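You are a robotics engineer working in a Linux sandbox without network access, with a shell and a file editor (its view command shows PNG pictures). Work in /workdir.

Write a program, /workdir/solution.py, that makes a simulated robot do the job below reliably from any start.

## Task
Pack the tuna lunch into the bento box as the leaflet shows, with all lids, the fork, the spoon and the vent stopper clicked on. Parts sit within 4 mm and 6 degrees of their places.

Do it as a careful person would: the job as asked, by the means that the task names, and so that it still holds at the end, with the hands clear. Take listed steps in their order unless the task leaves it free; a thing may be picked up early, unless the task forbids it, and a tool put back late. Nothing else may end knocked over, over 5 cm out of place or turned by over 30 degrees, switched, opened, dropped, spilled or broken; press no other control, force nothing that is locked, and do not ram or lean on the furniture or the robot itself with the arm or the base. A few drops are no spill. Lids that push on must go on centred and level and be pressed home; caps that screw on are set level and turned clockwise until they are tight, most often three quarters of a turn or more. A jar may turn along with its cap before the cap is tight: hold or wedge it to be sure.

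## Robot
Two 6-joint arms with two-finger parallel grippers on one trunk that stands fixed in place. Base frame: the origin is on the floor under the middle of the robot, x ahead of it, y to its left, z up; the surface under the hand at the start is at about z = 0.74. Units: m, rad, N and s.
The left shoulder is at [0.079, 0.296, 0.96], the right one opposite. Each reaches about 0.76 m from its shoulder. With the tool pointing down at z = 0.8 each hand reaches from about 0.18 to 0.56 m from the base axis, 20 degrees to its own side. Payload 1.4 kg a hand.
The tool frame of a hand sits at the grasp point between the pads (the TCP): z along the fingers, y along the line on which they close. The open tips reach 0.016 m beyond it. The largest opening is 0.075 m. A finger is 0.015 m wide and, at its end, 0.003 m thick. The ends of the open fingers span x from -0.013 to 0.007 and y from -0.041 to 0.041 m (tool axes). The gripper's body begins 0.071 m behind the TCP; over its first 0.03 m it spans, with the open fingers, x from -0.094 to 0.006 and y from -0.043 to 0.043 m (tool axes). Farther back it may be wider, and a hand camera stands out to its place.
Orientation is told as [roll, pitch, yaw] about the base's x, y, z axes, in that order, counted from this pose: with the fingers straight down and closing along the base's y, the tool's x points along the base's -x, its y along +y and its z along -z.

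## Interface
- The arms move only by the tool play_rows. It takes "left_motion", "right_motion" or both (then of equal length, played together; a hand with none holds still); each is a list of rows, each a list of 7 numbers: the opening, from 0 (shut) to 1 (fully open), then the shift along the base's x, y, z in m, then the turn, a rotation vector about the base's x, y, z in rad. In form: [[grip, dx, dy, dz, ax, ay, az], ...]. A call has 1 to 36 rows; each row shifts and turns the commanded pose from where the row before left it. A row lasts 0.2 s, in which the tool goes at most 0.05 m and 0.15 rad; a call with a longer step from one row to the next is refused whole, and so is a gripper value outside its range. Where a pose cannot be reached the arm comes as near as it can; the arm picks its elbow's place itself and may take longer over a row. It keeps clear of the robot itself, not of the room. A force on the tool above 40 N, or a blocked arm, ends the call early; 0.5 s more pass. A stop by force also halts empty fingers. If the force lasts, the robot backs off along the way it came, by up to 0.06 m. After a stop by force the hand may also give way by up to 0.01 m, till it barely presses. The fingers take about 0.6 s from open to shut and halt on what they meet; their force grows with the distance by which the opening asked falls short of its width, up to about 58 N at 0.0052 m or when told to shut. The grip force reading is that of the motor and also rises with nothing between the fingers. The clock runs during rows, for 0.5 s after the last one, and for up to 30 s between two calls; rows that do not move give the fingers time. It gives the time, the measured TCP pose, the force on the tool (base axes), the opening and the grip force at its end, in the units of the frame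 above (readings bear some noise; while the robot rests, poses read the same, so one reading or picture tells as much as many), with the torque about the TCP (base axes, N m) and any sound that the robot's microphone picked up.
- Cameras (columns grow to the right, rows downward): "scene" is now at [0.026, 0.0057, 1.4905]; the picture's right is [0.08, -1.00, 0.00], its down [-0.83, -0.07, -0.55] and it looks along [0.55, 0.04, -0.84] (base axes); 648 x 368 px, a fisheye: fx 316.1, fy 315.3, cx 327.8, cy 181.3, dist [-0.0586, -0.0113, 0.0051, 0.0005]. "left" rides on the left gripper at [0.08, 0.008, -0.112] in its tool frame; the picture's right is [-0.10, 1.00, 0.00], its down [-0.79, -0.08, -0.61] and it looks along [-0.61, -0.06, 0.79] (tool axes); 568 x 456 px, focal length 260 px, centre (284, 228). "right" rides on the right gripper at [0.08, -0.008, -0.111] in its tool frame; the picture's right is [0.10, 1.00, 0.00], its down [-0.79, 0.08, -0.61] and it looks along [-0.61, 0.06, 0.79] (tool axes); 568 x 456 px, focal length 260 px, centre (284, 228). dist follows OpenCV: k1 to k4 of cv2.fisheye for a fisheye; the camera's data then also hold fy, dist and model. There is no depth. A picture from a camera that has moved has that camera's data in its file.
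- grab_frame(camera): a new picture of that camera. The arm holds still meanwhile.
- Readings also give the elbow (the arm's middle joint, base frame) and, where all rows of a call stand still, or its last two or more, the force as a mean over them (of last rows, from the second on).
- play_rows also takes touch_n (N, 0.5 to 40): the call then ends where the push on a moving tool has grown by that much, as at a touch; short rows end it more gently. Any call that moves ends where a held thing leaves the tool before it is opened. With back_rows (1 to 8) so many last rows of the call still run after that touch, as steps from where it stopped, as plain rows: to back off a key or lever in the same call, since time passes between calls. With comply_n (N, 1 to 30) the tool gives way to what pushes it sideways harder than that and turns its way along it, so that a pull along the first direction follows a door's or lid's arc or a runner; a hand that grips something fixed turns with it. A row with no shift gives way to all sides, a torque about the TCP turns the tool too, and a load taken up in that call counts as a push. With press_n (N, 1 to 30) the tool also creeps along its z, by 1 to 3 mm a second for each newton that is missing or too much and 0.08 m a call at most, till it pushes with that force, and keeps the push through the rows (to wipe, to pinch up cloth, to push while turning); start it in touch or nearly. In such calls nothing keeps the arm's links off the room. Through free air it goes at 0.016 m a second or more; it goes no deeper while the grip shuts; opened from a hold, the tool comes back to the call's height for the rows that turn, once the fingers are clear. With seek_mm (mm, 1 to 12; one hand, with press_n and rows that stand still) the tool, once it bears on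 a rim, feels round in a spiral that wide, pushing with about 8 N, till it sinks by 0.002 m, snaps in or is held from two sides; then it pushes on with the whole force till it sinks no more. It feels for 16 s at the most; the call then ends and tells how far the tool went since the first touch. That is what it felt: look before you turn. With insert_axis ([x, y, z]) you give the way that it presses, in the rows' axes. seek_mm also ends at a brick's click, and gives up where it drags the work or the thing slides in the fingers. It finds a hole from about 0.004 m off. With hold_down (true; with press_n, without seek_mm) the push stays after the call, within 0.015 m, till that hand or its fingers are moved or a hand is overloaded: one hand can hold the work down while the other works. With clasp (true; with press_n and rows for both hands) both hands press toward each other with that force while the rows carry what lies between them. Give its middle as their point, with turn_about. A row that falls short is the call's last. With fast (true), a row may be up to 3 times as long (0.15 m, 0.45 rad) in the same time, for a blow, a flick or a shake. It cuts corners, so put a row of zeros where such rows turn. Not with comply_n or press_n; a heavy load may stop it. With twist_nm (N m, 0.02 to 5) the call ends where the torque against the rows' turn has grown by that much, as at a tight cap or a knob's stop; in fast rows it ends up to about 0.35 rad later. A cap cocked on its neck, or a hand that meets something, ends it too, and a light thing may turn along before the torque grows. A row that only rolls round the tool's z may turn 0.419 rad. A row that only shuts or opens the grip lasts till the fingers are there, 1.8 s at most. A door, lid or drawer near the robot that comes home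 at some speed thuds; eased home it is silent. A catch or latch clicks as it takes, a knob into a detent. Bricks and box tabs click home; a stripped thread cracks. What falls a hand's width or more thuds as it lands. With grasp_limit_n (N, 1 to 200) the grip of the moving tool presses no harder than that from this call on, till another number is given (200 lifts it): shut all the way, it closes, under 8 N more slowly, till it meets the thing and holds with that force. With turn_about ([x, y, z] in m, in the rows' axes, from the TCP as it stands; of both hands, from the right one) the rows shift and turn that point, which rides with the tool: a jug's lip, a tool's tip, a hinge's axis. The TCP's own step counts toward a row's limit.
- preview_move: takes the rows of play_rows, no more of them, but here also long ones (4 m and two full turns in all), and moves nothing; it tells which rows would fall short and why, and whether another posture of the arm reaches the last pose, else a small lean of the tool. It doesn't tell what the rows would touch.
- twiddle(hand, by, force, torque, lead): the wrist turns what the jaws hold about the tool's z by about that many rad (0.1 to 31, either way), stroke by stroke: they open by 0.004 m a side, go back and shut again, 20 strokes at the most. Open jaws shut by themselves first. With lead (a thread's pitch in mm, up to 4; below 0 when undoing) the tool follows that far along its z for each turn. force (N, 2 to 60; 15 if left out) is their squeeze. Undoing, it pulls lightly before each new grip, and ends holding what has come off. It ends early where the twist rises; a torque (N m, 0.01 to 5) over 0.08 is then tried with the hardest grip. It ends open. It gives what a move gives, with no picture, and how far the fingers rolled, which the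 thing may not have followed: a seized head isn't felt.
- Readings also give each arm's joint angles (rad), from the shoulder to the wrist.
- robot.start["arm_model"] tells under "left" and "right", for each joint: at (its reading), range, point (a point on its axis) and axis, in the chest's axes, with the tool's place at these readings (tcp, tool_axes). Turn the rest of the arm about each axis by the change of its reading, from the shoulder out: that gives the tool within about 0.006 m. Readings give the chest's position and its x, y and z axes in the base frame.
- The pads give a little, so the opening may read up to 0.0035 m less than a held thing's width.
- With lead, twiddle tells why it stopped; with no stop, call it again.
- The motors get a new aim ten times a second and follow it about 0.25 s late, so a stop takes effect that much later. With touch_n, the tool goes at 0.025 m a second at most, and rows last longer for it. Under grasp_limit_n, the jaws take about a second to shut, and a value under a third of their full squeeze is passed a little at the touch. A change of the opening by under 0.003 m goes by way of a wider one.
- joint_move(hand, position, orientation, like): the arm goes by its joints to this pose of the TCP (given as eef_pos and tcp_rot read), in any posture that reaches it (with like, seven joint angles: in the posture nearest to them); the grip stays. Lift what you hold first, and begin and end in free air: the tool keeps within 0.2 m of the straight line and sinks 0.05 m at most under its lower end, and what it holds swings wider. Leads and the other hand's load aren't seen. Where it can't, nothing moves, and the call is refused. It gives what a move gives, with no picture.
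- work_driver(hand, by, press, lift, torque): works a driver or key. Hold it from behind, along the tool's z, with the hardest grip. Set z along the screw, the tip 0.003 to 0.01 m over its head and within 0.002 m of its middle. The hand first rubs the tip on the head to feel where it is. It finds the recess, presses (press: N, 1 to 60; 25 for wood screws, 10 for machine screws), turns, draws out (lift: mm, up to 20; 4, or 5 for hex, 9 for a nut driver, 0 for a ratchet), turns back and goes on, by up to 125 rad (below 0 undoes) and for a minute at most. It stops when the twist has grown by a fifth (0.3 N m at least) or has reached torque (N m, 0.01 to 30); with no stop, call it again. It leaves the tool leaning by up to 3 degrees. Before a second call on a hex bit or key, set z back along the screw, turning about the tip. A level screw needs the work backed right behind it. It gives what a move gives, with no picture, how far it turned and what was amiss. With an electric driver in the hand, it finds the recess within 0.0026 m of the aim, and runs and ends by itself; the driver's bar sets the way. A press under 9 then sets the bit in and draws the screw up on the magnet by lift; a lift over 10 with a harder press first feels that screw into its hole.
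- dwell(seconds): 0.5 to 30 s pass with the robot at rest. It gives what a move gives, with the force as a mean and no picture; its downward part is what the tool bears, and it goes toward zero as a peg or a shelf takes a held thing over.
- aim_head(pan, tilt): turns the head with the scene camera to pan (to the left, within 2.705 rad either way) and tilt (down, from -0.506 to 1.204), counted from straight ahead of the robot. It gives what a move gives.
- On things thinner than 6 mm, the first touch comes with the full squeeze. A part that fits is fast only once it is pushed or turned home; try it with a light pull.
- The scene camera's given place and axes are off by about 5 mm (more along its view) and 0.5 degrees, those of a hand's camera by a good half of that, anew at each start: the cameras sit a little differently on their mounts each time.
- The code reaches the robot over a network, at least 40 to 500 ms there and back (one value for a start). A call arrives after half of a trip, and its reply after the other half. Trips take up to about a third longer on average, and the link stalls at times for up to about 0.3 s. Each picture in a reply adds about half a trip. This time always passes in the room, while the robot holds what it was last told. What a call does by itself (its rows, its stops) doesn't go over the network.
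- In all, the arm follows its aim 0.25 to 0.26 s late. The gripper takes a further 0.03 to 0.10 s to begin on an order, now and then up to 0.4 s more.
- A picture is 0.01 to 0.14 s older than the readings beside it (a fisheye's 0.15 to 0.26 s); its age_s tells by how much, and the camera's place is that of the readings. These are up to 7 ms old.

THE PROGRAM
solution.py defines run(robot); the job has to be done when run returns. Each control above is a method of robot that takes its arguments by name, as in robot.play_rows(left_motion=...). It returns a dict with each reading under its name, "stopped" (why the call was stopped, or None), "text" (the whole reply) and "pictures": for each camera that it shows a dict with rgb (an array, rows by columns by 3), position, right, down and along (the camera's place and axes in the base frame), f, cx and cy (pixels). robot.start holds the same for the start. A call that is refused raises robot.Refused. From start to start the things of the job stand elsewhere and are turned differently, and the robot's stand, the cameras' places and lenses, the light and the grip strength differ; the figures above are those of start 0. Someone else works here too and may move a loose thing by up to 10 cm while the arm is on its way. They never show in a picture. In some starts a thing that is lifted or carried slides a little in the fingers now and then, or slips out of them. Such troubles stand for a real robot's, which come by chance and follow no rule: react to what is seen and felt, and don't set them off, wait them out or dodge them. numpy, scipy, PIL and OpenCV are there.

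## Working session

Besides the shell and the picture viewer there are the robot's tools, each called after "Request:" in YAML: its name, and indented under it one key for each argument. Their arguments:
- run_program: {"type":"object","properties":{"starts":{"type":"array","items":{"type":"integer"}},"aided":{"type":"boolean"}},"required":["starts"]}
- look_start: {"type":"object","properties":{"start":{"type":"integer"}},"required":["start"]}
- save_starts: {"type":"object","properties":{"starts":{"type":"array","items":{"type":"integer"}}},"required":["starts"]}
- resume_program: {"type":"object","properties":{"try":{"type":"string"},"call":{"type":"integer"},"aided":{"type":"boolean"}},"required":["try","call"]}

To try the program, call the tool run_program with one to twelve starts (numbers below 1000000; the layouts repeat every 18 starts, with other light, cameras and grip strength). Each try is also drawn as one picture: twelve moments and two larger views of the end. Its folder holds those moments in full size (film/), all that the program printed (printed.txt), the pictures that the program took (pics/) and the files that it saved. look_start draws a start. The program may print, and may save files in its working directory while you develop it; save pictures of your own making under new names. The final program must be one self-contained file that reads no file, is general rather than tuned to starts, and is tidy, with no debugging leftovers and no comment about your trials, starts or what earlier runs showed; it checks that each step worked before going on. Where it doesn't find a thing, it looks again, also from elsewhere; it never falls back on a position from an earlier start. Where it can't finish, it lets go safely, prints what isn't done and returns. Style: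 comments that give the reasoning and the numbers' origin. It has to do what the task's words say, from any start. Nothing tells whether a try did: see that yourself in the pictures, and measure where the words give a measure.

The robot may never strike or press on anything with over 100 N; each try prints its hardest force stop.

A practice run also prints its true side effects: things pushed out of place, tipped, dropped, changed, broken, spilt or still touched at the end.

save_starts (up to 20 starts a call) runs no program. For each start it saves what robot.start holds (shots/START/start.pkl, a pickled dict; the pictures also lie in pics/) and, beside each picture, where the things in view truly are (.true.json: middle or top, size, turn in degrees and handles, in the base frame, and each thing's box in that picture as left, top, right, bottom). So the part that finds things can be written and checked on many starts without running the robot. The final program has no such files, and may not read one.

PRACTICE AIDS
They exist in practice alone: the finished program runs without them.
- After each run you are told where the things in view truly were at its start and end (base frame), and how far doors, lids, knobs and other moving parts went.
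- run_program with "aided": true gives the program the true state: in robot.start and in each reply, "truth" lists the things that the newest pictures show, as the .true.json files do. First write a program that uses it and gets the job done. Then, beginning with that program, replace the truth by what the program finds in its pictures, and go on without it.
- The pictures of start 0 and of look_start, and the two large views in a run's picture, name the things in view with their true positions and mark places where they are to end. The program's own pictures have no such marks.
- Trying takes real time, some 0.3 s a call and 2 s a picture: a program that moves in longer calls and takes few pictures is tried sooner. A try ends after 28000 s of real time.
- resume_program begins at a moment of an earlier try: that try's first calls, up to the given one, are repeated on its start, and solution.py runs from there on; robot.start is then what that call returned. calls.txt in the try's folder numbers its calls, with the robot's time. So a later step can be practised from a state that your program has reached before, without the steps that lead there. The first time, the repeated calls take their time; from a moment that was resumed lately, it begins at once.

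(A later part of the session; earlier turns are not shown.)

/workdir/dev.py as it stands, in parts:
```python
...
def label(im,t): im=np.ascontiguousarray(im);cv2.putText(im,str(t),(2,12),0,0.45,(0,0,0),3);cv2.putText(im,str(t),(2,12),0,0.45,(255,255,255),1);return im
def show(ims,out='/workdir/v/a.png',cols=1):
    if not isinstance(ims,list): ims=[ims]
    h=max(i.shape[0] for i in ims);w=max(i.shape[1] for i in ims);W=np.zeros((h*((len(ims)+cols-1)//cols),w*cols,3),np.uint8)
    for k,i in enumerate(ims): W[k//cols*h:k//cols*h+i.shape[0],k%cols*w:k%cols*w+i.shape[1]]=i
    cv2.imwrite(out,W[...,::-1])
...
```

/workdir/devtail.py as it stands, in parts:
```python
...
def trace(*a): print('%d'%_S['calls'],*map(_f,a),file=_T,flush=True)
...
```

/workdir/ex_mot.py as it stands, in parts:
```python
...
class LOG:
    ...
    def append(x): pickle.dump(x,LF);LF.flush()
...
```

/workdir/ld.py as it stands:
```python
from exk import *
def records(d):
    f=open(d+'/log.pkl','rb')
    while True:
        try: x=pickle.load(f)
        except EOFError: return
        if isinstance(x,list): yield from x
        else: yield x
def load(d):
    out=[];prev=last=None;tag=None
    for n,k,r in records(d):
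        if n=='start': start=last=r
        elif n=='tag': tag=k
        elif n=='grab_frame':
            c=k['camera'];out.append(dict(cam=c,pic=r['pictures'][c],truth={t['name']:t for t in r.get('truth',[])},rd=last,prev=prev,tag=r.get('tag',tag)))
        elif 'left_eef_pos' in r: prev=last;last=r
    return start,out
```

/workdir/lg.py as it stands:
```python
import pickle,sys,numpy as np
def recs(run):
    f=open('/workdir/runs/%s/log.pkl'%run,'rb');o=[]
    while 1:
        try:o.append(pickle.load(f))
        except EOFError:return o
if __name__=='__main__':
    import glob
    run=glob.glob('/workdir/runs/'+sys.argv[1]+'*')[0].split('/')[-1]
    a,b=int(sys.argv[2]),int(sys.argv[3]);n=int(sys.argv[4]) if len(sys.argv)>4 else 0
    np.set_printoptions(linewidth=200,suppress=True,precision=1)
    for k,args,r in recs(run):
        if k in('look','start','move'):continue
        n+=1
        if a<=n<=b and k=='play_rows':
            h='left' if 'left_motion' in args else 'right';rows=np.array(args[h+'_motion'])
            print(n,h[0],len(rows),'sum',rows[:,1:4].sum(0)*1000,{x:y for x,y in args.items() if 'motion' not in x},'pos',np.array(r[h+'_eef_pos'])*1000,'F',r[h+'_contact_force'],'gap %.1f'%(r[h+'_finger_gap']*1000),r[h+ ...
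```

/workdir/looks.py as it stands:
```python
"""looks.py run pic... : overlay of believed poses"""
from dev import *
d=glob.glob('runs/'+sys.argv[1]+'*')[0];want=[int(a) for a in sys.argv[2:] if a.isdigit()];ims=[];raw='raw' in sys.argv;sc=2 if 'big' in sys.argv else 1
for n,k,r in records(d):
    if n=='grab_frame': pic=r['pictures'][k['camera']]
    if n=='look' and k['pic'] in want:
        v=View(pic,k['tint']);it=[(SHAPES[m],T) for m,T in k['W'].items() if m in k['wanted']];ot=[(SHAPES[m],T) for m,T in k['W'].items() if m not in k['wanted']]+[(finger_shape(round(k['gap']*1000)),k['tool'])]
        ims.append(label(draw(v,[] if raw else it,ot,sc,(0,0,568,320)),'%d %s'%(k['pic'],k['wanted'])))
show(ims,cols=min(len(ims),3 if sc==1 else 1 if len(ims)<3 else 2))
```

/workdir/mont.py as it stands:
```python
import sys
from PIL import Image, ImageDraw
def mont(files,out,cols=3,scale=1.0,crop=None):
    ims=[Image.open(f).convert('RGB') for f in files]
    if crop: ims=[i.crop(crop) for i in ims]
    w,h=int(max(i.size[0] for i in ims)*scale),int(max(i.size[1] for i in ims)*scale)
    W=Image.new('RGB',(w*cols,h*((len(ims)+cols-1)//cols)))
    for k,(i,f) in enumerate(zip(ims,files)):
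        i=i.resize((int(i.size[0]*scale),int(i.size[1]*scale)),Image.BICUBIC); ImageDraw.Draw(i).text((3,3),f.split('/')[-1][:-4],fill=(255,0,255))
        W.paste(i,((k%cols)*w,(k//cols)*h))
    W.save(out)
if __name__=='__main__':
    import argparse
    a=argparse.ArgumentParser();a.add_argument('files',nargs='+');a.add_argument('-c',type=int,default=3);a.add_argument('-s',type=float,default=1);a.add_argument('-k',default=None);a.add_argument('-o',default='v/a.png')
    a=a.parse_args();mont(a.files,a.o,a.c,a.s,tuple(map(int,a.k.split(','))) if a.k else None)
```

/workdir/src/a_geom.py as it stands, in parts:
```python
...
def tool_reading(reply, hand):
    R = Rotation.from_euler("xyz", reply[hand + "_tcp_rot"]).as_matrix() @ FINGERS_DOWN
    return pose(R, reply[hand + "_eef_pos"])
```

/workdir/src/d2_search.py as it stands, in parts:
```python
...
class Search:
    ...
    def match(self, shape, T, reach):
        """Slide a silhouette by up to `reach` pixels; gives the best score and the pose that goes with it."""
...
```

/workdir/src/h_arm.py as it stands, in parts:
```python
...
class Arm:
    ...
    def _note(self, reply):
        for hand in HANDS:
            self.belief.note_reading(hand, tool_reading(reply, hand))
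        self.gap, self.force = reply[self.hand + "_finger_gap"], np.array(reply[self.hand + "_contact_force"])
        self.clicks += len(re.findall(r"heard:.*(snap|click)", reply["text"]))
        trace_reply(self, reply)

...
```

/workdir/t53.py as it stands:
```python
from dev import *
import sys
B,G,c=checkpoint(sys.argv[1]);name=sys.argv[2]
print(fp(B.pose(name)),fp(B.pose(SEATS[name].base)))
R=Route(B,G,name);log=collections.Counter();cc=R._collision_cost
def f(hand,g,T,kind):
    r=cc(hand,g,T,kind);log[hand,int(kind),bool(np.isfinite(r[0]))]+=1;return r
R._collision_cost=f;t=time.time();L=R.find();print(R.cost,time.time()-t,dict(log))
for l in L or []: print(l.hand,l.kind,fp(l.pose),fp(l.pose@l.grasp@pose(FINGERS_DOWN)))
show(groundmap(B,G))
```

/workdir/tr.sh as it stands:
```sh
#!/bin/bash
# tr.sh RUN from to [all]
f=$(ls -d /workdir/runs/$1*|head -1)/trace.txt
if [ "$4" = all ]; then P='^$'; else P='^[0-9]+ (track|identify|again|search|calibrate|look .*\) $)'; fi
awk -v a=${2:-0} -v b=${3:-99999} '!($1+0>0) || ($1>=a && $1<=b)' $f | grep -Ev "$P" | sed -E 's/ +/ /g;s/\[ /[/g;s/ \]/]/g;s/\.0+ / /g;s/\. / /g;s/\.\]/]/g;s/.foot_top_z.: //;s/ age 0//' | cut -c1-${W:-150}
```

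Request:
run_program:
  starts: [18,19,21,22,25,27,31,33]
  aided: true

```text
start 18: the program ran to its end; ended at 771 s after 423 calls; force stops 0; side effects: lb mayonnaise lid is still touched; picture: runs/012_start18/film.png
truly, at the start (base frame, m): bento box middle [0.296, 0.273, 0.771], turned 3.0 degrees; long divider middle [0.351, 0.466, 0.776], turned 0.0 degrees; short divider middle [0.49, 0.612, 0.776], turned -90.0 degrees; ice pack middle [0.582, -0.079, 0.748], turned 52.0 degrees; tuna salad tub middle [0.476, -0.068, 0.766], turned 95.0 degrees; cracker pack middle [0.543, -0.238, 0.768], turned -46.0 degrees; mayonnaise pot middle [0.222, -0.016, 0.77], turned -158.0 degrees; celery pot middle [0.473, 0.055, 0.765], turned 101.0 degrees; onion pot middle [0.501, 0.163, 0.76], turned 32.0 degrees; salad tub lid middle [0.392, -0.231, 0.755], turned 143.0 degrees; mayonnaise pot lid middle [0.36, -0.106, 0.755], turned -155.0 degrees; celery pot lid middle [0.255, -0.151, 0.755], turned -165.0 degrees; onion pot lid middle [0.347, 0.089, 0.745], turned -67.0 degrees; bento lid middle [0.301, 0.658, 0.767], turned -86.0 degrees; lunch fork middle [0.276, 0.417, 0.762], turned 0.0 degrees; lunch spoon middle [0.426, 0.418, 0.762], turned 0.0 degrees
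truly, at the end (base frame, m): bento box middle [0.296, 0.275, 0.771], turned 3.0 degrees; long divider middle [0.297, 0.266, 0.77], turned 3.0 degrees; short divider middle [0.324, 0.313, 0.77], turned 93.0 degrees; ice pack middle [0.246, 0.309, 0.752], turned 3.0 degrees; tuna salad tub middle [0.245, 0.309, 0.776], turned 4.0 degrees; cracker pack middle [0.543, -0.238, 0.768], turned -46.0 degrees; mayonnaise pot middle [0.222, -0.016, 0.77], turned -158.0 degrees; celery pot middle [0.299, 0.227, 0.764], turned 91.0 degrees; onion pot middle [0.376, 0.23, 0.764], turned -120.0 degrees; salad tub lid middle [0.245, 0.309, 0.79], turned 4.0 degrees; mayonnaise pot lid middle [0.22, -0.408, 0.988], turned 148.0 degrees; celery pot lid middle [0.255, -0.151, 0.755], turned -165.0 degrees; onion pot lid middle [0.347, 0.089, 0.745], turned -67.0 degrees; bento lid middle [0.301, 0.658, 0.767], turned -86.0 degrees; lunch fork middle [0.276, 0.417, 0.762], turned 0.0 degrees; lunch spoon middle [0.426, 0.418, 0.762], turned 0.0 degrees

start 19: the program ran to its end; ended at 499 s after 346 calls; force stops 0; side effects: lb long is still touched; picture: runs/012_start19/film.png
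truly, at the start (base frame, m): bento box middle [0.505, 0.183, 0.771], turned -98.0 degrees; long divider middle [0.469, 0.435, 0.776], turned 7.0 degrees; short divider middle [0.59, 0.595, 0.776], turned -83.0 degrees; ice pack middle [0.47, -0.208, 0.758], turned -100.0 degrees; tuna salad tub middle [0.46, -0.347, 0.761], turned 164.0 degrees; cracker pack middle [0.341, -0.333, 0.767], turned 8.0 degrees; mayonnaise pot middle [0.302, -0.114, 0.77], turned -24.0 degrees; celery pot middle [0.681, -0.115, 0.76], turned 129.0 degrees; onion pot middle [0.374, -0.231, 0.77], turned -142.0 degrees; salad tub lid middle [0.589, -0.301, 0.755], turned 116.0 degrees; mayonnaise pot lid middle [0.373, -0.131, 0.755], turned 179.0 degrees; celery pot lid middle [0.322, -0.024, 0.755], turned 70.0 degrees; onion pot lid middle [0.292, 0.054, 0.745], turned 72.0 degrees; bento lid middle [0.424, 0.549, 0.767], turned 7.0 degrees; lunch fork middle [0.4, 0.376, 0.762], turned 7.0 degrees; lunch spoon middle [0.549, 0.396, 0.762], turned 7.0 degrees
truly, at the end (base frame, m): bento box middle [0.502, 0.186, 0.771], turned -99.0 degrees; long divider middle [0.493, 0.196, 0.826], turned -99.0 degrees; ice pack middle [0.47, -0.208, 0.758], turned -100.0 degrees; tuna salad tub middle [0.46, -0.347, 0.761], turned 164.0 degrees; cracker pack middle [0.341, -0.333, 0.767], turned 8.0 degrees; mayonnaise pot middle [0.302, -0.114, 0.77], turned -24.0 degrees; celery pot middle [0.681, -0.115, 0.76], turned 129.0 degrees; onion pot middle [0.374, -0.231, 0.77], turned -142.0 degrees; salad tub lid middle [0.589, -0.301, 0.755], turned 116.0 degrees; mayonnaise pot lid middle [0.373, -0.131, 0.755], turned 179.0 degrees; celery pot lid middle [0.322, -0.024, 0.755], turned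 70.0 degrees; onion pot lid middle [0.292, 0.054, 0.745], turned 72.0 degrees; bento lid middle [0.424, 0.549, 0.767], turned 7.0 degrees; lunch fork middle [0.4, 0.376, 0.762], turned 7.0 degrees; lunch spoon middle [0.549, 0.396, 0.762], turned 7.0 degrees; bento leaflet middle [0.799, 0.213, 0.873], turned -90.0 degrees

start 21: the program ran to its end; ended at 914 s after 618 calls; force stops 0; side effects: lb long is still touched; picture: runs/012_start21/film.png
truly, at the start (base frame, m): bento box middle [0.431, 0.053, 0.771], turned -94.0 degrees; long divider middle [0.4, 0.294, 0.776], turned 2.0 degrees; short divider middle [0.537, 0.442, 0.776], turned -88.0 degrees; ice pack middle [0.641, -0.219, 0.748], turned 23.0 degrees; tuna salad tub middle [0.488, -0.152, 0.766], turned -91.0 degrees; cracker pack middle [0.555, -0.365, 0.772], turned -54.0 degrees; mayonnaise pot middle [0.304, -0.258, 0.77], turned -55.0 degrees; celery pot middle [0.363, -0.439, 0.76], turned -58.0 degrees; onion pot middle [0.464, -0.435, 0.76], turned 3.0 degrees; salad tub lid middle [0.5, -0.264, 0.755], turned -13.0 degrees; mayonnaise pot lid middle [0.251, 0.03, 0.745], turned 53.0 degrees; celery pot lid middle [0.299, -0.349, 0.755], turned -2.0 degrees; onion pot lid middle [0.306, -0.129, 0.755], turned -156.0 degrees; bento lid middle [0.378, 0.473, 0.767], turned -77.0 degrees; lunch fork middle [0.326, 0.243, 0.762], turned 2.0 degrees; lunch spoon middle [0.476, 0.248, 0.762], turned 2.0 degrees
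truly, at the end (base frame, m): bento box middle [0.431, 0.046, 0.771], turned -94.0 degrees; long divider middle [0.424, 0.05, 0.853], turned -95.0 degrees; ice pack middle [0.641, -0.219, 0.748], turned 23.0 degrees; tuna salad tub middle [0.488, -0.152, 0.766], turned -91.0 degrees; cracker pack middle [0.555, -0.365, 0.772], turned -54.0 degrees; mayonnaise pot middle [0.304, -0.258, 0.77], turned -55.0 degrees; celery pot middle [0.363, -0.439, 0.76], turned -58.0 degrees; onion pot middle [0.464, -0.435, 0.76], turned 3.0 degrees; salad tub lid middle [0.5, -0.264, 0.755], turned -13.0 degrees; mayonnaise pot lid middle [0.251, 0.03, 0.745], turned 53.0 degrees; celery pot lid middle [0.299, -0.349, 0.755], turned -2.0 degrees; onion pot lid middle [0.306, -0.129, 0.755], turned -156.0 degrees; bento lid middle [0.378, 0.473, 0.767], turned -77.0 degrees; lunch fork middle [0.326, 0.243, 0.762], turned 2.0 degrees; lunch spoon middle [0.476, 0.248, 0.762], turned 2.0 degrees; bento leaflet middle [0.747, 0.118, 0.873], turned -96.0 degrees

start 22: the program ran to its end; ended at 588 s after 521 calls; force stops 0; side effects: lb long is still touched; picture: runs/012_start22/film.png
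truly, at the start (base frame, m): bento box middle [0.331, 0.085, 0.771], turned -162.0 degrees; long divider middle [0.369, 0.335, 0.776], turned 3.0 degrees; short divider middle [0.503, 0.485, 0.776], turned -87.0 degrees; ice pack middle [0.49, -0.153, 0.758], turned -175.0 degrees; tuna salad tub middle [0.395, -0.19, 0.766], turned -90.0 degrees; cracker pack middle [0.453, -0.434, 0.767], turned 78.0 degrees; mayonnaise pot middle [0.54, -0.379, 0.766], turned 12.0 degrees; celery pot middle [0.289, -0.33, 0.77], turned 61.0 degrees; onion pot middle [0.274, -0.158, 0.77], turned 47.0 degrees; salad tub lid middle [0.395, -0.33, 0.755], turned -90.0 degrees; mayonnaise pot lid middle [0.366, -0.442, 0.745], turned -11.0 degrees; celery pot lid middle [0.269, -0.249, 0.755], turned -136.0 degrees; onion pot lid middle [0.506, -0.296, 0.755], turned 116.0 degrees; bento lid middle [0.319, 0.505, 0.767], turned -175.0 degrees; lunch fork middle [0.296, 0.282, 0.762], turned 3.0 degrees; lunch spoon middle [0.446, 0.289, 0.762], turned 3.0 degrees
truly, at the end (base frame, m): bento box middle [0.333, 0.085, 0.771], turned -163.0 degrees; long divider middle [0.336, 0.096, 0.854], turned -163.0 degrees; short divider middle [0.503, 0.484, 0.776], turned -88.0 degrees; ice pack middle [0.49, -0.153, 0.758], turned -175.0 degrees; tuna salad tub middle [0.395, -0.19, 0.766], turned -90.0 degrees; cracker pack middle [0.453, -0.434, 0.767], turned 78.0 degrees; mayonnaise pot middle [0.54, -0.379, 0.766], turned 12.0 degrees; celery pot middle [0.289, -0.33, 0.77], turned 61.0 degrees; onion pot middle [0.274, -0.158, 0.77], turned 47.0 degrees; salad tub lid middle [0.395, -0.33, 0.755], turned -90.0 degrees; mayonnaise pot lid middle [0.366, -0.442, 0.745], turned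 -11.0 degrees; celery pot lid middle [0.269, -0.249, 0.755], turned -136.0 degrees; onion pot lid middle [0.506, -0.296, 0.755], turned 116.0 degrees; bento lid middle [0.317, 0.505, 0.766], turned -176.0 degrees; lunch fork middle [0.295, 0.282, 0.762], turned 2.0 degrees; lunch spoon middle [0.445, 0.288, 0.762], turned 2.0 degrees

start 25: the program ran to its end; ended at 730 s after 451 calls; force stops 0; side effects: none; picture: runs/012_start25/film.png
truly, at the start (base frame, m): bento box middle [0.312, 0.092, 0.771], turned -2.0 degrees; long divider middle [0.367, 0.304, 0.776], turned -3.0 degrees; short divider middle [0.515, 0.441, 0.776], turned -93.0 degrees; ice pack middle [0.516, 0.147, 0.748], turned -104.0 degrees; tuna salad tub middle [0.318, -0.168, 0.766], turned 175.0 degrees; cracker pack middle [0.584, -0.275, 0.762], turned 75.0 degrees; mayonnaise pot middle [0.452, -0.086, 0.76], turned 69.0 degrees; celery pot middle [0.411, -0.207, 0.77], turned -124.0 degrees; onion pot middle [0.315, -0.262, 0.77], turned -148.0 degrees; salad tub lid middle [0.477, -0.287, 0.755], turned -170.0 degrees; mayonnaise pot lid middle [0.228, -0.259, 0.755], turned 88.0 degrees; celery pot lid middle [0.449, -0.369, 0.755], turned -70.0 degrees; onion pot lid middle [0.334, -0.417, 0.752], turned -174.0 degrees; bento lid middle [0.343, 0.424, 0.767], turned -3.0 degrees; lunch fork middle [0.289, 0.258, 0.762], turned -3.0 degrees; lunch spoon middle [0.439, 0.251, 0.762], turned -3.0 degrees
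truly, at the end (base frame, m): bento box middle [0.312, 0.093, 0.771], turned -2.0 degrees; bento lid middle [0.312, 0.093, 0.813], turned -2.0 degrees; lunch fork middle [0.309, 0.038, 0.815], turned -2.0 degrees; lunch spoon middle [0.314, 0.148, 0.815], turned -2.0 degrees; vent stopper middle [0.412, 0.089, 0.81], turned 177.0 degrees; food board middle [0.355, -0.26, 0.745], turned -90.0 degrees; checked napkin middle [0.311, -0.632, 0.755], its own corners [[0.336, -0.599, 0.741], [0.372, -0.725, 0.741], [0.337, -0.589, 0.749], [0.252, -0.537, 0.741]], 31% lying open; lid board middle [0.37, 0.373, 0.751], turned -93.0 degrees

start 27: the program ran to its end; ended at 1471 s after 784 calls; force stops 0; side effects: none; picture: runs/012_start27/film.png
truly, at the start (base frame, m): bento box middle [0.475, 0.168, 0.771], turned -95.0 degrees; long divider middle [0.468, 0.424, 0.776], turned 0.0 degrees; short divider middle [0.609, 0.568, 0.776], turned -90.0 degrees; ice pack middle [0.61, -0.173, 0.758], turned -74.0 degrees; tuna salad tub middle [0.413, -0.209, 0.766], turned -74.0 degrees; cracker pack middle [0.651, -0.28, 0.767], turned -179.0 degrees; mayonnaise pot middle [0.694, -0.145, 0.76], turned -167.0 degrees; celery pot middle [0.477, -0.343, 0.76], turned 3.0 degrees; onion pot middle [0.327, 0.066, 0.76], turned -7.0 degrees; salad tub lid middle [0.495, -0.23, 0.755], turned -90.0 degrees; mayonnaise pot lid middle [0.298, -0.225, 0.755], turned 2.0 degrees; celery pot lid middle [0.423, -0.081, 0.755], turned 34.0 degrees; onion pot lid middle [0.295, -0.084, 0.755], turned -135.0 degrees; bento lid middle [0.439, 0.543, 0.767], turned 0.0 degrees; lunch fork middle [0.393, 0.376, 0.762], turned 0.0 degrees; lunch spoon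 middle [0.543, 0.375, 0.762], turned 0.0 degrees
truly, at the end (base frame, m): bento box middle [0.493, 0.161, 0.771], turned -94.0 degrees; bento lid middle [0.493, 0.161, 0.812], turned -94.0 degrees; lunch fork middle [0.438, 0.165, 0.814], turned -94.0 degrees; lunch spoon middle [0.548, 0.158, 0.814], turned -94.0 degrees; checked napkin middle [0.411, -0.532, 0.755], its own corners [[0.436, -0.499, 0.741], [0.472, -0.625, 0.741], [0.437, -0.489, 0.749], [0.352, -0.437, 0.741]], 31% lying open; lid board middle [0.467, 0.491, 0.751], turned -91.0 degrees; food board middle [0.455, -0.16, 0.745], turned -90.0 degrees

start 31: the program ran to its end; ended at 825 s after 602 calls; force stops 0; side effects: lb long is still touched; picture: runs/012_start31/film.png
truly, at the start (base frame, m): bento box middle [0.376, 0.007, 0.771], turned -90.0 degrees; long divider middle [0.34, 0.236, 0.776], turned 0.0 degrees; short divider middle [0.48, 0.381, 0.776], turned -90.0 degrees; ice pack middle [0.499, -0.283, 0.758], turned -127.0 degrees; tuna salad tub middle [0.395, -0.24, 0.766], turned -90.0 degrees; cracker pack middle [0.547, -0.431, 0.768], turned -169.0 degrees; mayonnaise pot middle [0.511, -0.14, 0.76], turned 114.0 degrees; celery pot middle [0.313, -0.22, 0.77], turned -46.0 degrees; onion pot middle [0.225, -0.307, 0.77], turned 72.0 degrees; salad tub lid middle [0.278, -0.5, 0.75], turned 91.0 degrees; mayonnaise pot lid middle [0.196, -0.417, 0.755], turned -57.0 degrees; celery pot lid middle [0.229, -0.089, 0.745], turned -170.0 degrees; onion pot lid middle [0.392, -0.348, 0.755], turned -166.0 degrees; bento lid middle [0.309, 0.355, 0.767], turned 0.0 degrees; lunch fork middle [0.265, 0.187, 0.762], turned 0.0 degrees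; lunch spoon middle [0.415, 0.188, 0.762], turned 0.0 degrees
truly, at the end (base frame, m): bento box middle [0.376, 0.008, 0.771], turned -91.0 degrees; long divider middle [0.369, 0.02, 0.846], turned -92.0 degrees; short divider middle [0.48, 0.381, 0.776], turned -90.0 degrees; ice pack middle [0.499, -0.283, 0.758], turned -127.0 degrees; tuna salad tub middle [0.395, -0.24, 0.766], turned -90.0 degrees; cracker pack middle [0.547, -0.431, 0.768], turned -169.0 degrees; mayonnaise pot middle [0.511, -0.14, 0.76], turned 114.0 degrees; celery pot middle [0.313, -0.22, 0.77], turned -46.0 degrees; onion pot middle [0.225, -0.307, 0.77], turned 72.0 degrees; salad tub lid middle [0.278, -0.5, 0.75], turned 91.0 degrees; mayonnaise pot lid middle [0.196, -0.417, 0.755], turned -57.0 degrees; celery pot lid middle [0.229, -0.089, 0.745], turned -170.0 degrees; onion pot lid middle [0.392, -0.348, 0.755], turned -166.0 degrees; bento lid middle [0.309, 0.355, 0.767], turned 0.0 degrees; lunch fork middle [0.265, 0.187, 0.762], turned 0.0 degrees; lunch spoon middle [0.415, 0.188, 0.762], turned 0.0 degrees

start 33: the program ran to its end; ended at 963 s after 584 calls; force stops 0; side effects: none; picture: runs/012_start33/film.png
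truly, at the start (base frame, m): bento box middle [0.382, 0.042, 0.771], turned 90.0 degrees; long divider middle [0.353, 0.287, 0.776], turned 2.0 degrees; short divider middle [0.489, 0.435, 0.776], turned -88.0 degrees; ice pack middle [0.522, -0.272, 0.758], turned -169.0 degrees; tuna salad tub middle [0.355, -0.171, 0.766], turned 102.0 degrees; cracker pack middle [0.302, -0.428, 0.768], turned -161.0 degrees; mayonnaise pot middle [0.573, -0.353, 0.76], turned 40.0 degrees; celery pot middle [0.31, -0.274, 0.77], turned 109.0 degrees; onion pot middle [0.221, -0.032, 0.76], turned -56.0 degrees; salad tub lid middle [0.395, -0.33, 0.755], turned -90.0 degrees; mayonnaise pot lid middle [0.196, -0.392, 0.754], turned 14.0 degrees; celery pot lid middle [0.418, -0.475, 0.745], turned 154.0 degrees; onion pot lid middle [0.198, -0.271, 0.755], turned 141.0 degrees; bento lid middle [0.319, 0.405, 0.767], turned 2.0 degrees; lunch fork middle [0.279, 0.235, 0.762], turned 2.0 degrees; lunch spoon middle [0.429, 0.24, 0.762], turned 2.0 degrees
truly, at the end (base frame, m): bento box middle [0.382, 0.04, 0.771], turned 89.0 degrees; long divider middle [0.39, 0.04, 0.77], turned 89.0 degrees; bento lid middle [0.382, 0.041, 0.813], turned 89.0 degrees; lunch fork middle [0.437, 0.039, 0.815], turned 89.0 degrees; lunch spoon middle [0.327, 0.041, 0.815], turned 89.0 degrees; vent stopper middle [0.557, 0.224, 0.748], turned 12.0 degrees; food board middle [0.355, -0.26, 0.745], turned -90.0 degrees; checked napkin middle [0.311, -0.632, 0.755], its own corners [[0.336, -0.599, 0.741], [0.372, -0.725, 0.741], [0.337, -0.589, 0.749], [0.252, -0.537, 0.741]], 31% lying open; lid board middle [0.351, 0.356, 0.751], turned -88.0 degrees
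```

```bash
cd /workdir
cat > sm.py <<'E'
import sys,glob,re
AB={'long divider':'LD','short divider':'SD','ice pack':'ice','tub':'tub','tub lid':'tubL','mayonnaise pot':'may','celery pot':'cel','onion pot':'oni','mayonnaise pot lid':'mayL','celery pot lid':'celL','onion pot lid':'oniL','crackers':'cra','lid':'LID','spoon':'spo','fork':'for','stopper':'stp'}
for d in sorted(sum([glob.glob('/workdir/runs/'+a+'*') for a in sys.argv[1:]],[])):
    try: L=open(d+'/trace.txt').read().split('\n')
    except FileNotFoundError: continue
    out=[];cur=None;end=''
    for l in L:
        m=re.match(r'(\d+) ===== (.*?) sim',l)
        if m and m[2] in AB: cur=dict(n=m[2],c=m[1],p=0,g=0,t=[],f='');out.append(cur)
        elif ' END ' in l: end=l
        elif 'Traceback' in l: end='CRASH';cur and cur['t'].append('CRASH')
        elif cur:
            w=l.split(' ')[1] if ' ' in l else ''
            if w=='probe' and not(cur['n'].endswith('divider') and float(l.split()[2])>50): cur['p']+=1
            if w=='gap': cur['g']+=1
            if w=='TROUBLE': cur['t'].append(l.split(' ')[0]+':'+l.split(cur['n'],1)[-1].strip()[:24])
            if w=='FAILED': cur['f']='FAILED'
            if w=='REFUSED': cur['t'].append('refused')
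    print(d.split('/')[-1],end,'last',out and AB[out[-1]['n']])
    s=' '.join('%s@%s%s%s%s%s'%(AB[c['n']],c['c'],' p%d'%c['p'] if c['p']>1 else '',' g%d'%c['g'] if c['g']>1 else '',' '+str(c['t'][:4]).replace("'",'') if c['t'] else '',' '+c['f'] if c['f'] else '')+';' for c in out if c['p']>1 or c['g']>1 or c['t'] or c['f'])
    if s: print('   ',s)
E
python sm.py 012
```

```text
012_start18 423 END sim 771 real 1063 cpu 64 MB 187 last mayL
    SD@50 p9; ice@157 g2; tub@203 g2; tubL@243 g2; may@308 [315:no way was found to take, 323:no way was found to take, 333:no way was found to take, 339:the arm stopped on its w] FAILED; oni@366 [378:it has slid in the finge]; mayL@391 ["405:what it goes on cant be", "411:what it goes on cant be", "417:what it goes on cant be", "423:what it goes on cant be"] FAILED;
012_start19 346 END sim 499 real 731 cpu 22 MB 180 last LD
    LD@17 p23 ["197:it wont go in", 261:it has slid in the finge, 312:it has slid in the finge, 346:it has slid in the finge] FAILED;
012_start21 618 END sim 914 real 1291 cpu 31 MB 179 last LD
    LD@17 p48 ["161:it wont go in", "316:it wont go in", "472:it wont go in", "618:it wont go in"] FAILED;
012_start22 521 END sim 588 real 942 cpu 27 MB 179 last LD
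    LD@17 p36 g2 ["28:the fingers didnt close", "190:it wont go in", "349:it wont go in", "521:it wont go in"] FAILED;
012_start25 451 END sim 730 real 1032 cpu 49 MB 183 last stp
    oni@209 ["215:it isnt where it seemed"];
012_start27 784 END sim 1471 real 1914 cpu 162 MB 184 last stp
    SD@52 p8 g2; ice@187 g2; tubL@259 g2; may@318 g2; cel@362 g2; mayL@426 p2; cra@520 g2 ["536:it or its seat cant be ", 540:it slipped out of the fi]; LID@573 g2 [587:it slipped out of the fi, 601:it has gone from its pla]; spo@643 p2; stp@692 [702:no way was found to take, 729:it is nowhere to be seen, 756:it is nowhere to be seen, 783:it is nowhere to be seen] FAILED;
012_start31 602 END sim 825 real 1193 cpu 29 MB 179 last LD
    LD@17 p44 ["170:it wont go in", 307:it has slid in the finge, 447:it has slid in the finge, "602:it wont go in"] FAILED;
012_start33 584 END sim 963 real 1332 cpu 62 MB 184 last stp
    mayL@268 g2; oniL@341 p3 g2; spo@455 g2; stp@515 ["521:it isnt where it seemed", 548:it is nowhere to be seen, "556:it isnt where it seemed", 583:it is nowhere to be seen] FAILED;
```

```bash
cd /workdir && for d in runs/012*; do echo $d $(stat -c %y $d/ck_17.pkl $d/trace.txt | cut -c12-19); done; W=130 ./tr.sh 012_start21 17 75 | grep -v "^.* look"
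```

```text
runs/012_start18 21:50:01 22:06:36
runs/012_start19 21:50:34 22:01:29
runs/012_start21 21:50:09 22:10:25
runs/012_start22 21:50:05 22:04:34
runs/012_start25 21:50:38 22:06:32
runs/012_start27 21:50:32 22:21:13
runs/012_start31 21:50:34 22:09:10
runs/012_start33 21:50:03 22:11:05
17 ===== long divider sim 60 real 76 cpu 10
20 route long divider 0.069 ((left 0 15 [402 295 790] 21 0) (left 1 15 [419 60 789] 8 0.000))
26 at grasp [0.2 -0.2 0.2 -0 0.1 -0.1]
27 gap long divider 0.002 <[7.7 0.4 43.2] [-179.8 -14.7 179.8]>
27 route long divider 0.001 ((left 1 15 [419 60 788] 8 0.000))
29 aimed [-2.2 -2.2 78.1 0.1 0 0.2]
31 aimed [-0.4 0.9 73.9 -0 -0.1 0.2]
35 creep [-0.1 -0.5 59.2 -0.2 0.2 -0.1]
36 probe 58.142 [-0.2 -0.4 53.7 0 -0 0.1] [-2.8 2.1 -0.4]
38 creep [-0.1 0.1 53.3 0.2 -0 0.1]
39 probe 45 [-1.5 2 48.9 0.9 0.3 0.4] [0.8 -1.1 5.8]
41 aimed [-2.7 0.5 56.6 0.3 0.5 0.1]
45 creep [-0.4 0.7 60.8 -0 0 -0]
46 probe 58.142 [1.1 1 55 0.4 -0.4 -0.2] [0.2 -0.5 0.2]
48 creep [-0.3 0.8 49.8 0.3 -0.1 -0.1]
49 probe 45 [-0.9 1.6 48.9 0.4 0 0.2] [-0.6 -0.1 5.7]
51 aimed [-1.9 -0.8 56.8 -0.3 0.5 0.2]
54 creep [0.3 -0.7 62.9 0.1 -0.1 0]
55 probe 58.142 [-0.4 -1.7 53.7 0.2 -0.2 0.1] [-0.4 0 0.2]
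59 creep [0.4 -0.6 49 0.2 -0 -0]
60 probe 45 [-0.5 0.2 47.6 0.5 0.3 0] [0.2 -1 5.1]
62 aimed [-0.1 0.4 59.1 0 0.2 0.1]
63 creep [1 1.4 60.9 -0 0.2 0.1]
64 probe 58.142 [0.1 0.4 52 0.1 0 0.1] [-0.2 -0.1 0.7]
67 creep [0.4 0.7 48.3 -0.2 0.1 -0.1]
68 probe 45 [-0.1 1.6 46.8 0.3 0.4 0.1] [1.8 -1.2 4.7]
70 aimed [-0.6 1.1 73 0.4 0.4 -0.1]
72 aimed [0.5 -0.6 72.3 -0 -0.2 -0.1]
```

```bash
cd /workdir && export OMP_NUM_THREADS=1 OPENBLAS_NUM_THREADS=1 && W=100 ./tr.sh 012_start21 27 45 all | grep -E "track|again|look"; for r in 19 21 22 31; do echo $r $(grep "probe 45" runs/012_start$r/trace.txt | head -14 | sed -E 's/.*45.000 \[ *//;s/\].*//' | awk '{printf "%s,%s,%s ", $2,$3,$6}'); done; python looks.py 012_start21 12 14 big
```

```text
29 track long divider 0.717 0.322 0.854
29 track box 0.492 3.324 2.248
29 look left pic 10 (long divider box) 
31 track long divider 0.712 0.325 0.803
31 track box 0.489 3.388 0.713
31 look left pic 11 (long divider box) 
41 track long divider 0.746 0.328 0.795
41 track box 0.489 3.340 1.979
41 look left pic 12 (long divider box) 
19 0.4,41.6,-0. 0.5,40.5,-0.1 0.2,41.3,0.1 0.6,40.2,-0. 1.8,51.6,0.3 0.1,39.6,0.1 4.7,41.6,0.1 2.5,44.6,0.3 0.4,43.2,0.1 2.1,43.8,0.2 -0.6,43.5,0.5 6.3,40.9,0.1 2.4,41.8,-0. 2.7,41.6,0.5
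21 2.,48.9,0.4 1.6,48.9,0.2 0.2,47.6,0. 1.6,46.8,0.1 2.6,44.6,0.5 2.4,43.8,0.3 2.7,43.6,0.2 -1.4,44.,-0.1 0.7,43.4,-0.1 2.3,42.4,-0.1 -1.7,41.9,-0. 1.,41.5,-0.1 0.4,39.6,-0. 1.7,40.6,0.
22 3.,45.7,0.5 3.9,47.2,0.3 1.1,46.4,0.1 4.7,46.,0.2 2.2,42.2,0.6 2.,43.6,0.5 4.1,46.1,0.2 4.6,41.7,0.5 7.2,41.5,0.6 3.8,43.7,0.2 4.7,41.8,0.7 5.3,46.2,0.2 5.,43.6,0.5 4.9,43.4,0.5
31 2.3,45.9,0.5 2.9,45.8,0.6 -0.3,43.3,0.1 1.3,42.9,0.1 -0.1,47.,0.1 0.1,45.4,0. 3.1,44.3,0.1 0.1,41.4,0.3 0.6,41.,-0. 1.6,40.1,-0. -1.7,41.8,-0.1 1.8,39.3,0.3 0.4,41.3,0.1 0.3,40.4,-0.1
```

View /workdir/v/a.png

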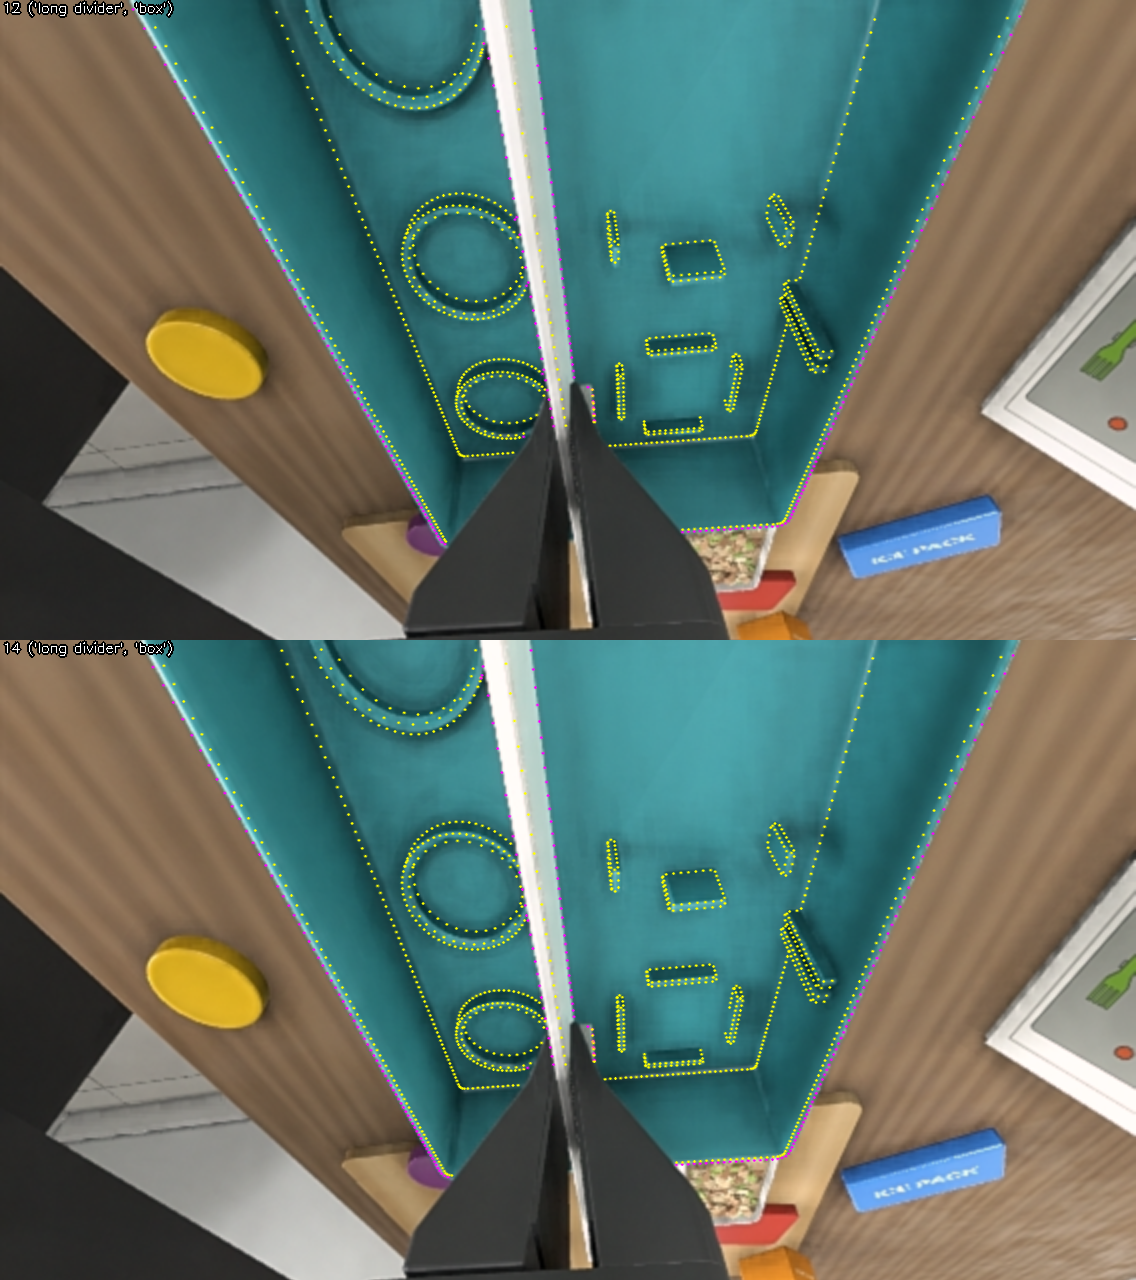

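```bash
cd /workdir && export OMP_NUM_THREADS=1 OPENBLAS_NUM_THREADS=1 && cat > t54.py <<'E'
from dev import *
import sys
for run in sys.argv[1:]:
  L={int(l.split()[0]):re.sub(r' +',' ',l.strip().split('] [')[0]) for l in open('runs/%s/trace.txt'%run) if re.match(r'\d+ (probe 45|down)',l)};n=0;c=0
  for k,a,r in records('runs/'+run):
    if k in('start','look','move'): continue
    n+=1
    if n in L and c<7:
        h='left' if 'left_motion' in a else 'right';R=tool_reading(r,h)[:3,:3];c+=1
        print(run[9:],L[n],'Fz',r[h+'_contact_force'][2],'Ttool',np.round(R.T@r[h+'_torque'],2))
E
python t54.py 012_start21 012_start19 012_start22 012_start25; ls runs/012_start21/film | head -20; python mont.py runs/012_start21/film/*1[0-9]* -c 2 -s 0.8 -o v/a.png 2>&1 | tail -1
```

```text
21 39 probe 45.000 [-1.5 2. 48.9 0.9 0.3 0.4 Fz 5.8 Ttool [ 0.06  0.49 -0.07]
21 49 probe 45.000 [-0.9 1.6 48.9 0.4 0. 0.2 Fz 5.7 Ttool [ 0.15  0.35 -0.  ]
21 60 probe 45.000 [-0.5 0.2 47.6 0.5 0.3 0.  Fz 5.1 Ttool [ 0.01  0.29 -0.01]
21 68 probe 45.000 [-0.1 1.6 46.8 0.3 0.4 0.1 Fz 4.7 Ttool [ 0.06  0.51 -0.04]
21 81 probe 45.000 [-3.3 2.6 44.6 0.9 0.5 0.5 Fz 4.2 Ttool [ 0.03  0.53 -0.02]
21 92 probe 45.000 [ 1.2 2.4 43.8 0.6 0.2 0.3 Fz 4.4 Ttool [-0.02  0.44 -0.12]
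21 99 probe 45.000 [-1.5 2.7 43.6 0.4 0.3 0.2 Fz 4.2 Ttool [ 0.11  0.42 -0.06]
19 46 probe 45.000 [-0.6 0.4 41.6 0.3 -0. -0.  Fz 0.0 Ttool [ 0.04  0.   -0.  ]
19 47 down 29.647 [-0.6 0.5 31.3 0.2 -0. 0.  Fz 0.9 Ttool [ 0.02  0.01 -0.02]
19 48 down 19.269 [-0.1 0.3 20.3 0.2 -0. -0.1 Fz 0.5 Ttool [0.04 0.01 0.02]
19 49 down 8.271 [-0. 0.3 9.4 0.1 -0.1 -0.1 Fz 1.0 Ttool [ 0.07  0.05 -0.04]
19 51 down -1.000 [-0.1 0.3 4.2 0.1 -0.1 0.  Fz 4.8 Ttool [ 0.14 -0.05  0.01]
19 58 probe 45.000 [-0. 0.5 40.5 0.2 -0.2 -0.1 Fz 0.5 Ttool [-0.   -0.04  0.01]
19 59 down 28.463 [ 0.3 0.2 29.2 0. -0.2 0.1 Fz 0.2 Ttool [ 0.05 -0.02  0.02]
22 54 probe 45.000 [-6.3 3. 45.7 0.6 2. 0.5 Fz 4.9 Ttool [0.03 0.25 0.05]
22 62 probe 45.000 [-4.3 3.9 47.2 0.8 1.2 0.3 Fz 4.3 Ttool [0.09 0.27 0.02]
22 75 probe 45.000 [-3.3 1.1 46.4 0.3 1.6 0.1 Fz 4.6 Ttool [0.   0.14 0.02]
22 83 probe 45.000 [-4.5 4.7 46. 0.6 1.7 0.2 Fz 4.2 Ttool [0.03 0.18 0.03]
22 102 probe 45.000 [-11.6 2.2 42.2 0.4 3.2 0.6 Fz 5.0 Ttool [0.06 0.27 0.09]
22 114 probe 45.000 [-4.4 2. 43.6 0.8 2.3 0.5 Fz 5.2 Ttool [ 0.04  0.27 -0.01]
22 122 probe 45.000 [-4.5 4.1 46.1 0.2 1.4 0.2 Fz 4.3 Ttool [0.05 0.18 0.03]
25 38 probe 45.000 [ 1. -0.2 40.6 -0.2 -0.2 0.  Fz 1.3 Ttool [-0.06  0.01  0.01]
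25 39 down 28.640 [ 1. 0.1 28.7 -0.1 -0.2 0.2 Fz -0.5 Ttool [-0.04 -0.02 -0.01]
25 40 down 16.687 [ 0.2 0.2 16.4 -0.1 -0.1 0.1 Fz 1.0 Ttool [-0.04  0.01  0.03]
25 41 down 4.424 [ 0.4 0.1 3.6 -0.1 -0.1 0.2 Fz 0.3 Ttool [-0.03  0.01 -0.  ]
25 42 down -1.000 [ 0.8 -0.3 -1.2 -0.2 -0.2 0.1 Fz 0.3 Ttool [-0.05  0.05  0.  ]
25 68 probe 45.000 [ 0.4 0.4 41.7 0.1 0. -0.  Fz 1.4 Ttool [0.08 0.05 0.01]
25 69 down 29.688 [ 0.1 0.4 30. 0.1 -0. -0.1 Fz 0.5 Ttool [ 0.02  0.03 -0.  ]
00_0s.png
01_44s.png
02_85s.png
03_122s.png
04_170s.png
05_236s.png
06_292s.png
07_401s.png
08_549s.png
09_678s.png
10_793s.png
11_914s.png
```

```bash
cd /workdir && export OMP_NUM_THREADS=1 OPENBLAS_NUM_THREADS=1 && W=170 ./tr.sh 012_start18 308 340 all | grep -vE "search|track box" | head -14;  grep -E "^33[5-9] reply" runs/012_start18/trace.txt | cut -c1-200; python t53.py runs/012_start18/ck_308.pkl "mayonnaise pot"; W=190 ./tr.sh 012_start33 515 556 all | grep -E "stopper" | head; W=190 ./tr.sh 012_start27 692 705 all | grep -E "stopper" | head
```

```text
308 track tub lid 0.725 0.375 1.093
308 look left pic 53 (tub lid) 
308 seated tub lid True True True [-0.1 0.1 0 -0 -0 0]
308 truth tub lid [-49.2 36.6 50] yaw 1 {'tilt': 0, [0.785, 0.795]} box (0.296 0.275 0.771) 3.000
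308 ===== mayonnaise pot sim 514 real 720 cpu 31
311 identify mayonnaise pot (( pot 1 0.400 9) ( pot 0 0.240 -4) ( pot 0 0.230 -6) ( pot 0 0.090 -12))
311 look right pic 54 (mayonnaise pot) 
311 route mayonnaise pot inf None
313 track mayonnaise pot 0.531 0.378 1.205
313 look right pic 55 (mayonnaise pot) 
315 track mayonnaise pot 0.436 0.370 1.649
315 look right pic 56 (mayonnaise pot) 
315 route mayonnaise pot inf None
315 TROUBLE mayonnaise pot no way was found to take it to its place
338 reply right the right forearm leant on something, up to 11 N / stopped in row 10 (right hand): the arm was blocked; the commanded pose is now the measured one
<[224. -19. 745.] [ 0.  0. -2.]> <[287. 275. 740.] [-0.  0.  3.]>
inf 7.505908489227295 {('left', 1, False): 198, ('left', 0, True): 24, ('right', 0, True): 15, ('right', 1, False): 30, ('left', 0, False): 12, ('right', 0, False): 15}
515 ===== stopper sim 814 real 1168 cpu 54
517 identify stopper ((pper 1 0.430 4) (pper 0 0.430 4) (pper -1 0.340 2) (pper 0 0.330 1) (pper 0 0.260 -2))
517 look left pic 95 (stopper) MISSING
519 identify stopper ((pper 1 0.430 4) (pper 0 0.410 4) (pper 0 0.380 3) (pper -1 0.350 2) (pper 0 0.260 -2))
519 look left pic 96 (stopper) MISSING
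521 identify stopper ((pper 1 0.650 11) (pper -1 0.520 11) (pper 0 0.340 2) (pper 0 0.330 1) (pper 0 0.270 -1))
521 look left pic 97 (stopper) MISSING
521 TROUBLE stopper it isn't where it seemed to be
523 search scene stopper 0 None
525 search left stopper 0 None
692 identify stopper ((pper 1 0 -99) (pper 0 0 -99) (pper 0 0 -99) (pper 0 0 -99) (pper -1 0 -99))
692 ===== stopper sim 1224 real 1618 cpu 107
694 identify stopper ((pper 1 0 -99) (pper 0 0 -99) (pper 0 0 -99) (pper 0 0 -99) (pper -1 0 -99))
694 look left pic 125 (stopper) MISSING
696 identify stopper ((pper 1 0 -99) (pper 0 0 -99) (pper 0 0 -99) (pper 0 0 -99) (pper -1 0 -99))
696 look left pic 126 (stopper) MISSING
698 identify stopper ((pper 1 0.760 8) (pper -1 0.470 5) (pper 0 0.420 2) (pper 0 0.290 0) (pper 0 0.250 -1))
698 look left pic 127 (stopper) 
698 route stopper inf None
700 track stopper 0 0 0
```

```bash
cd /workdir && export OMP_NUM_THREADS=1 OPENBLAS_NUM_THREADS=1 && cat > pics.py <<'E'
"""pics.py run:pic,pic ... [s=scale] [c=cols]  raw/overlay pictures by number"""
from dev import *
o=dict(a.split('=') for a in sys.argv[1:] if '=' in a);ims=[];sc=float(o.get('s',1))
for a in sys.argv[1:]:
    if ':' not in a: continue
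    run,w=a.split(':');want=list(map(int,w.split(',')));d=glob.glob('runs/'+run+'*')[0];n=int(o.get('from',0))
    for k,args,r in records(d):
        if k=='grab_frame':
            n+=1
            if n in want:
                im=r['pictures'][args['camera']]['rgb'][:320 if args['camera']!='scene' else 368];ims.append(label(cv2.resize(im,None,fx=sc,fy=sc,interpolation=cv2.INTER_AREA if sc<1 else cv2.INTER_CUBIC),'%s:%d'%(run[-2:],n)))
show(ims,cols=int(o.get('c',min(len(ims),3))))
E
python pics.py 012_start33:95,96,97 012_start27:125,126,127,128,129,130 s=0.8; grep -h "search.*stopper" runs/012_start27/trace.txt | head -3; python lg.py 012_start18 336 339; sed -n '339,341p' runs/012_start18/calls.txt | cut -c1-200
```

```text
4 search scene stopper 0.306 <[601.5 165.8 745. ] [0. 0. 0.]>
704 search scene stopper 0.000 None
706 search left stopper 0.000 None
336 r 10 sum [ 66.3  69.5 -96.9] {} pos [ 282.  -348.3  908.3] F [-0.6, 0.7, -0.9] gap 74.8 0.0 t 613.6 
338 r 12 sum [   6.5 -212.7  -64.2] {} pos [ 289.6 -550.8  848.9] F [0.4, 1.0, -0.1] gap 74.8 0.1 t 616.6 stopped in row 10 (right hand)
339 617.5 s joint_move
340 620.6 s play_rows
341 627.0 s play_rows
```

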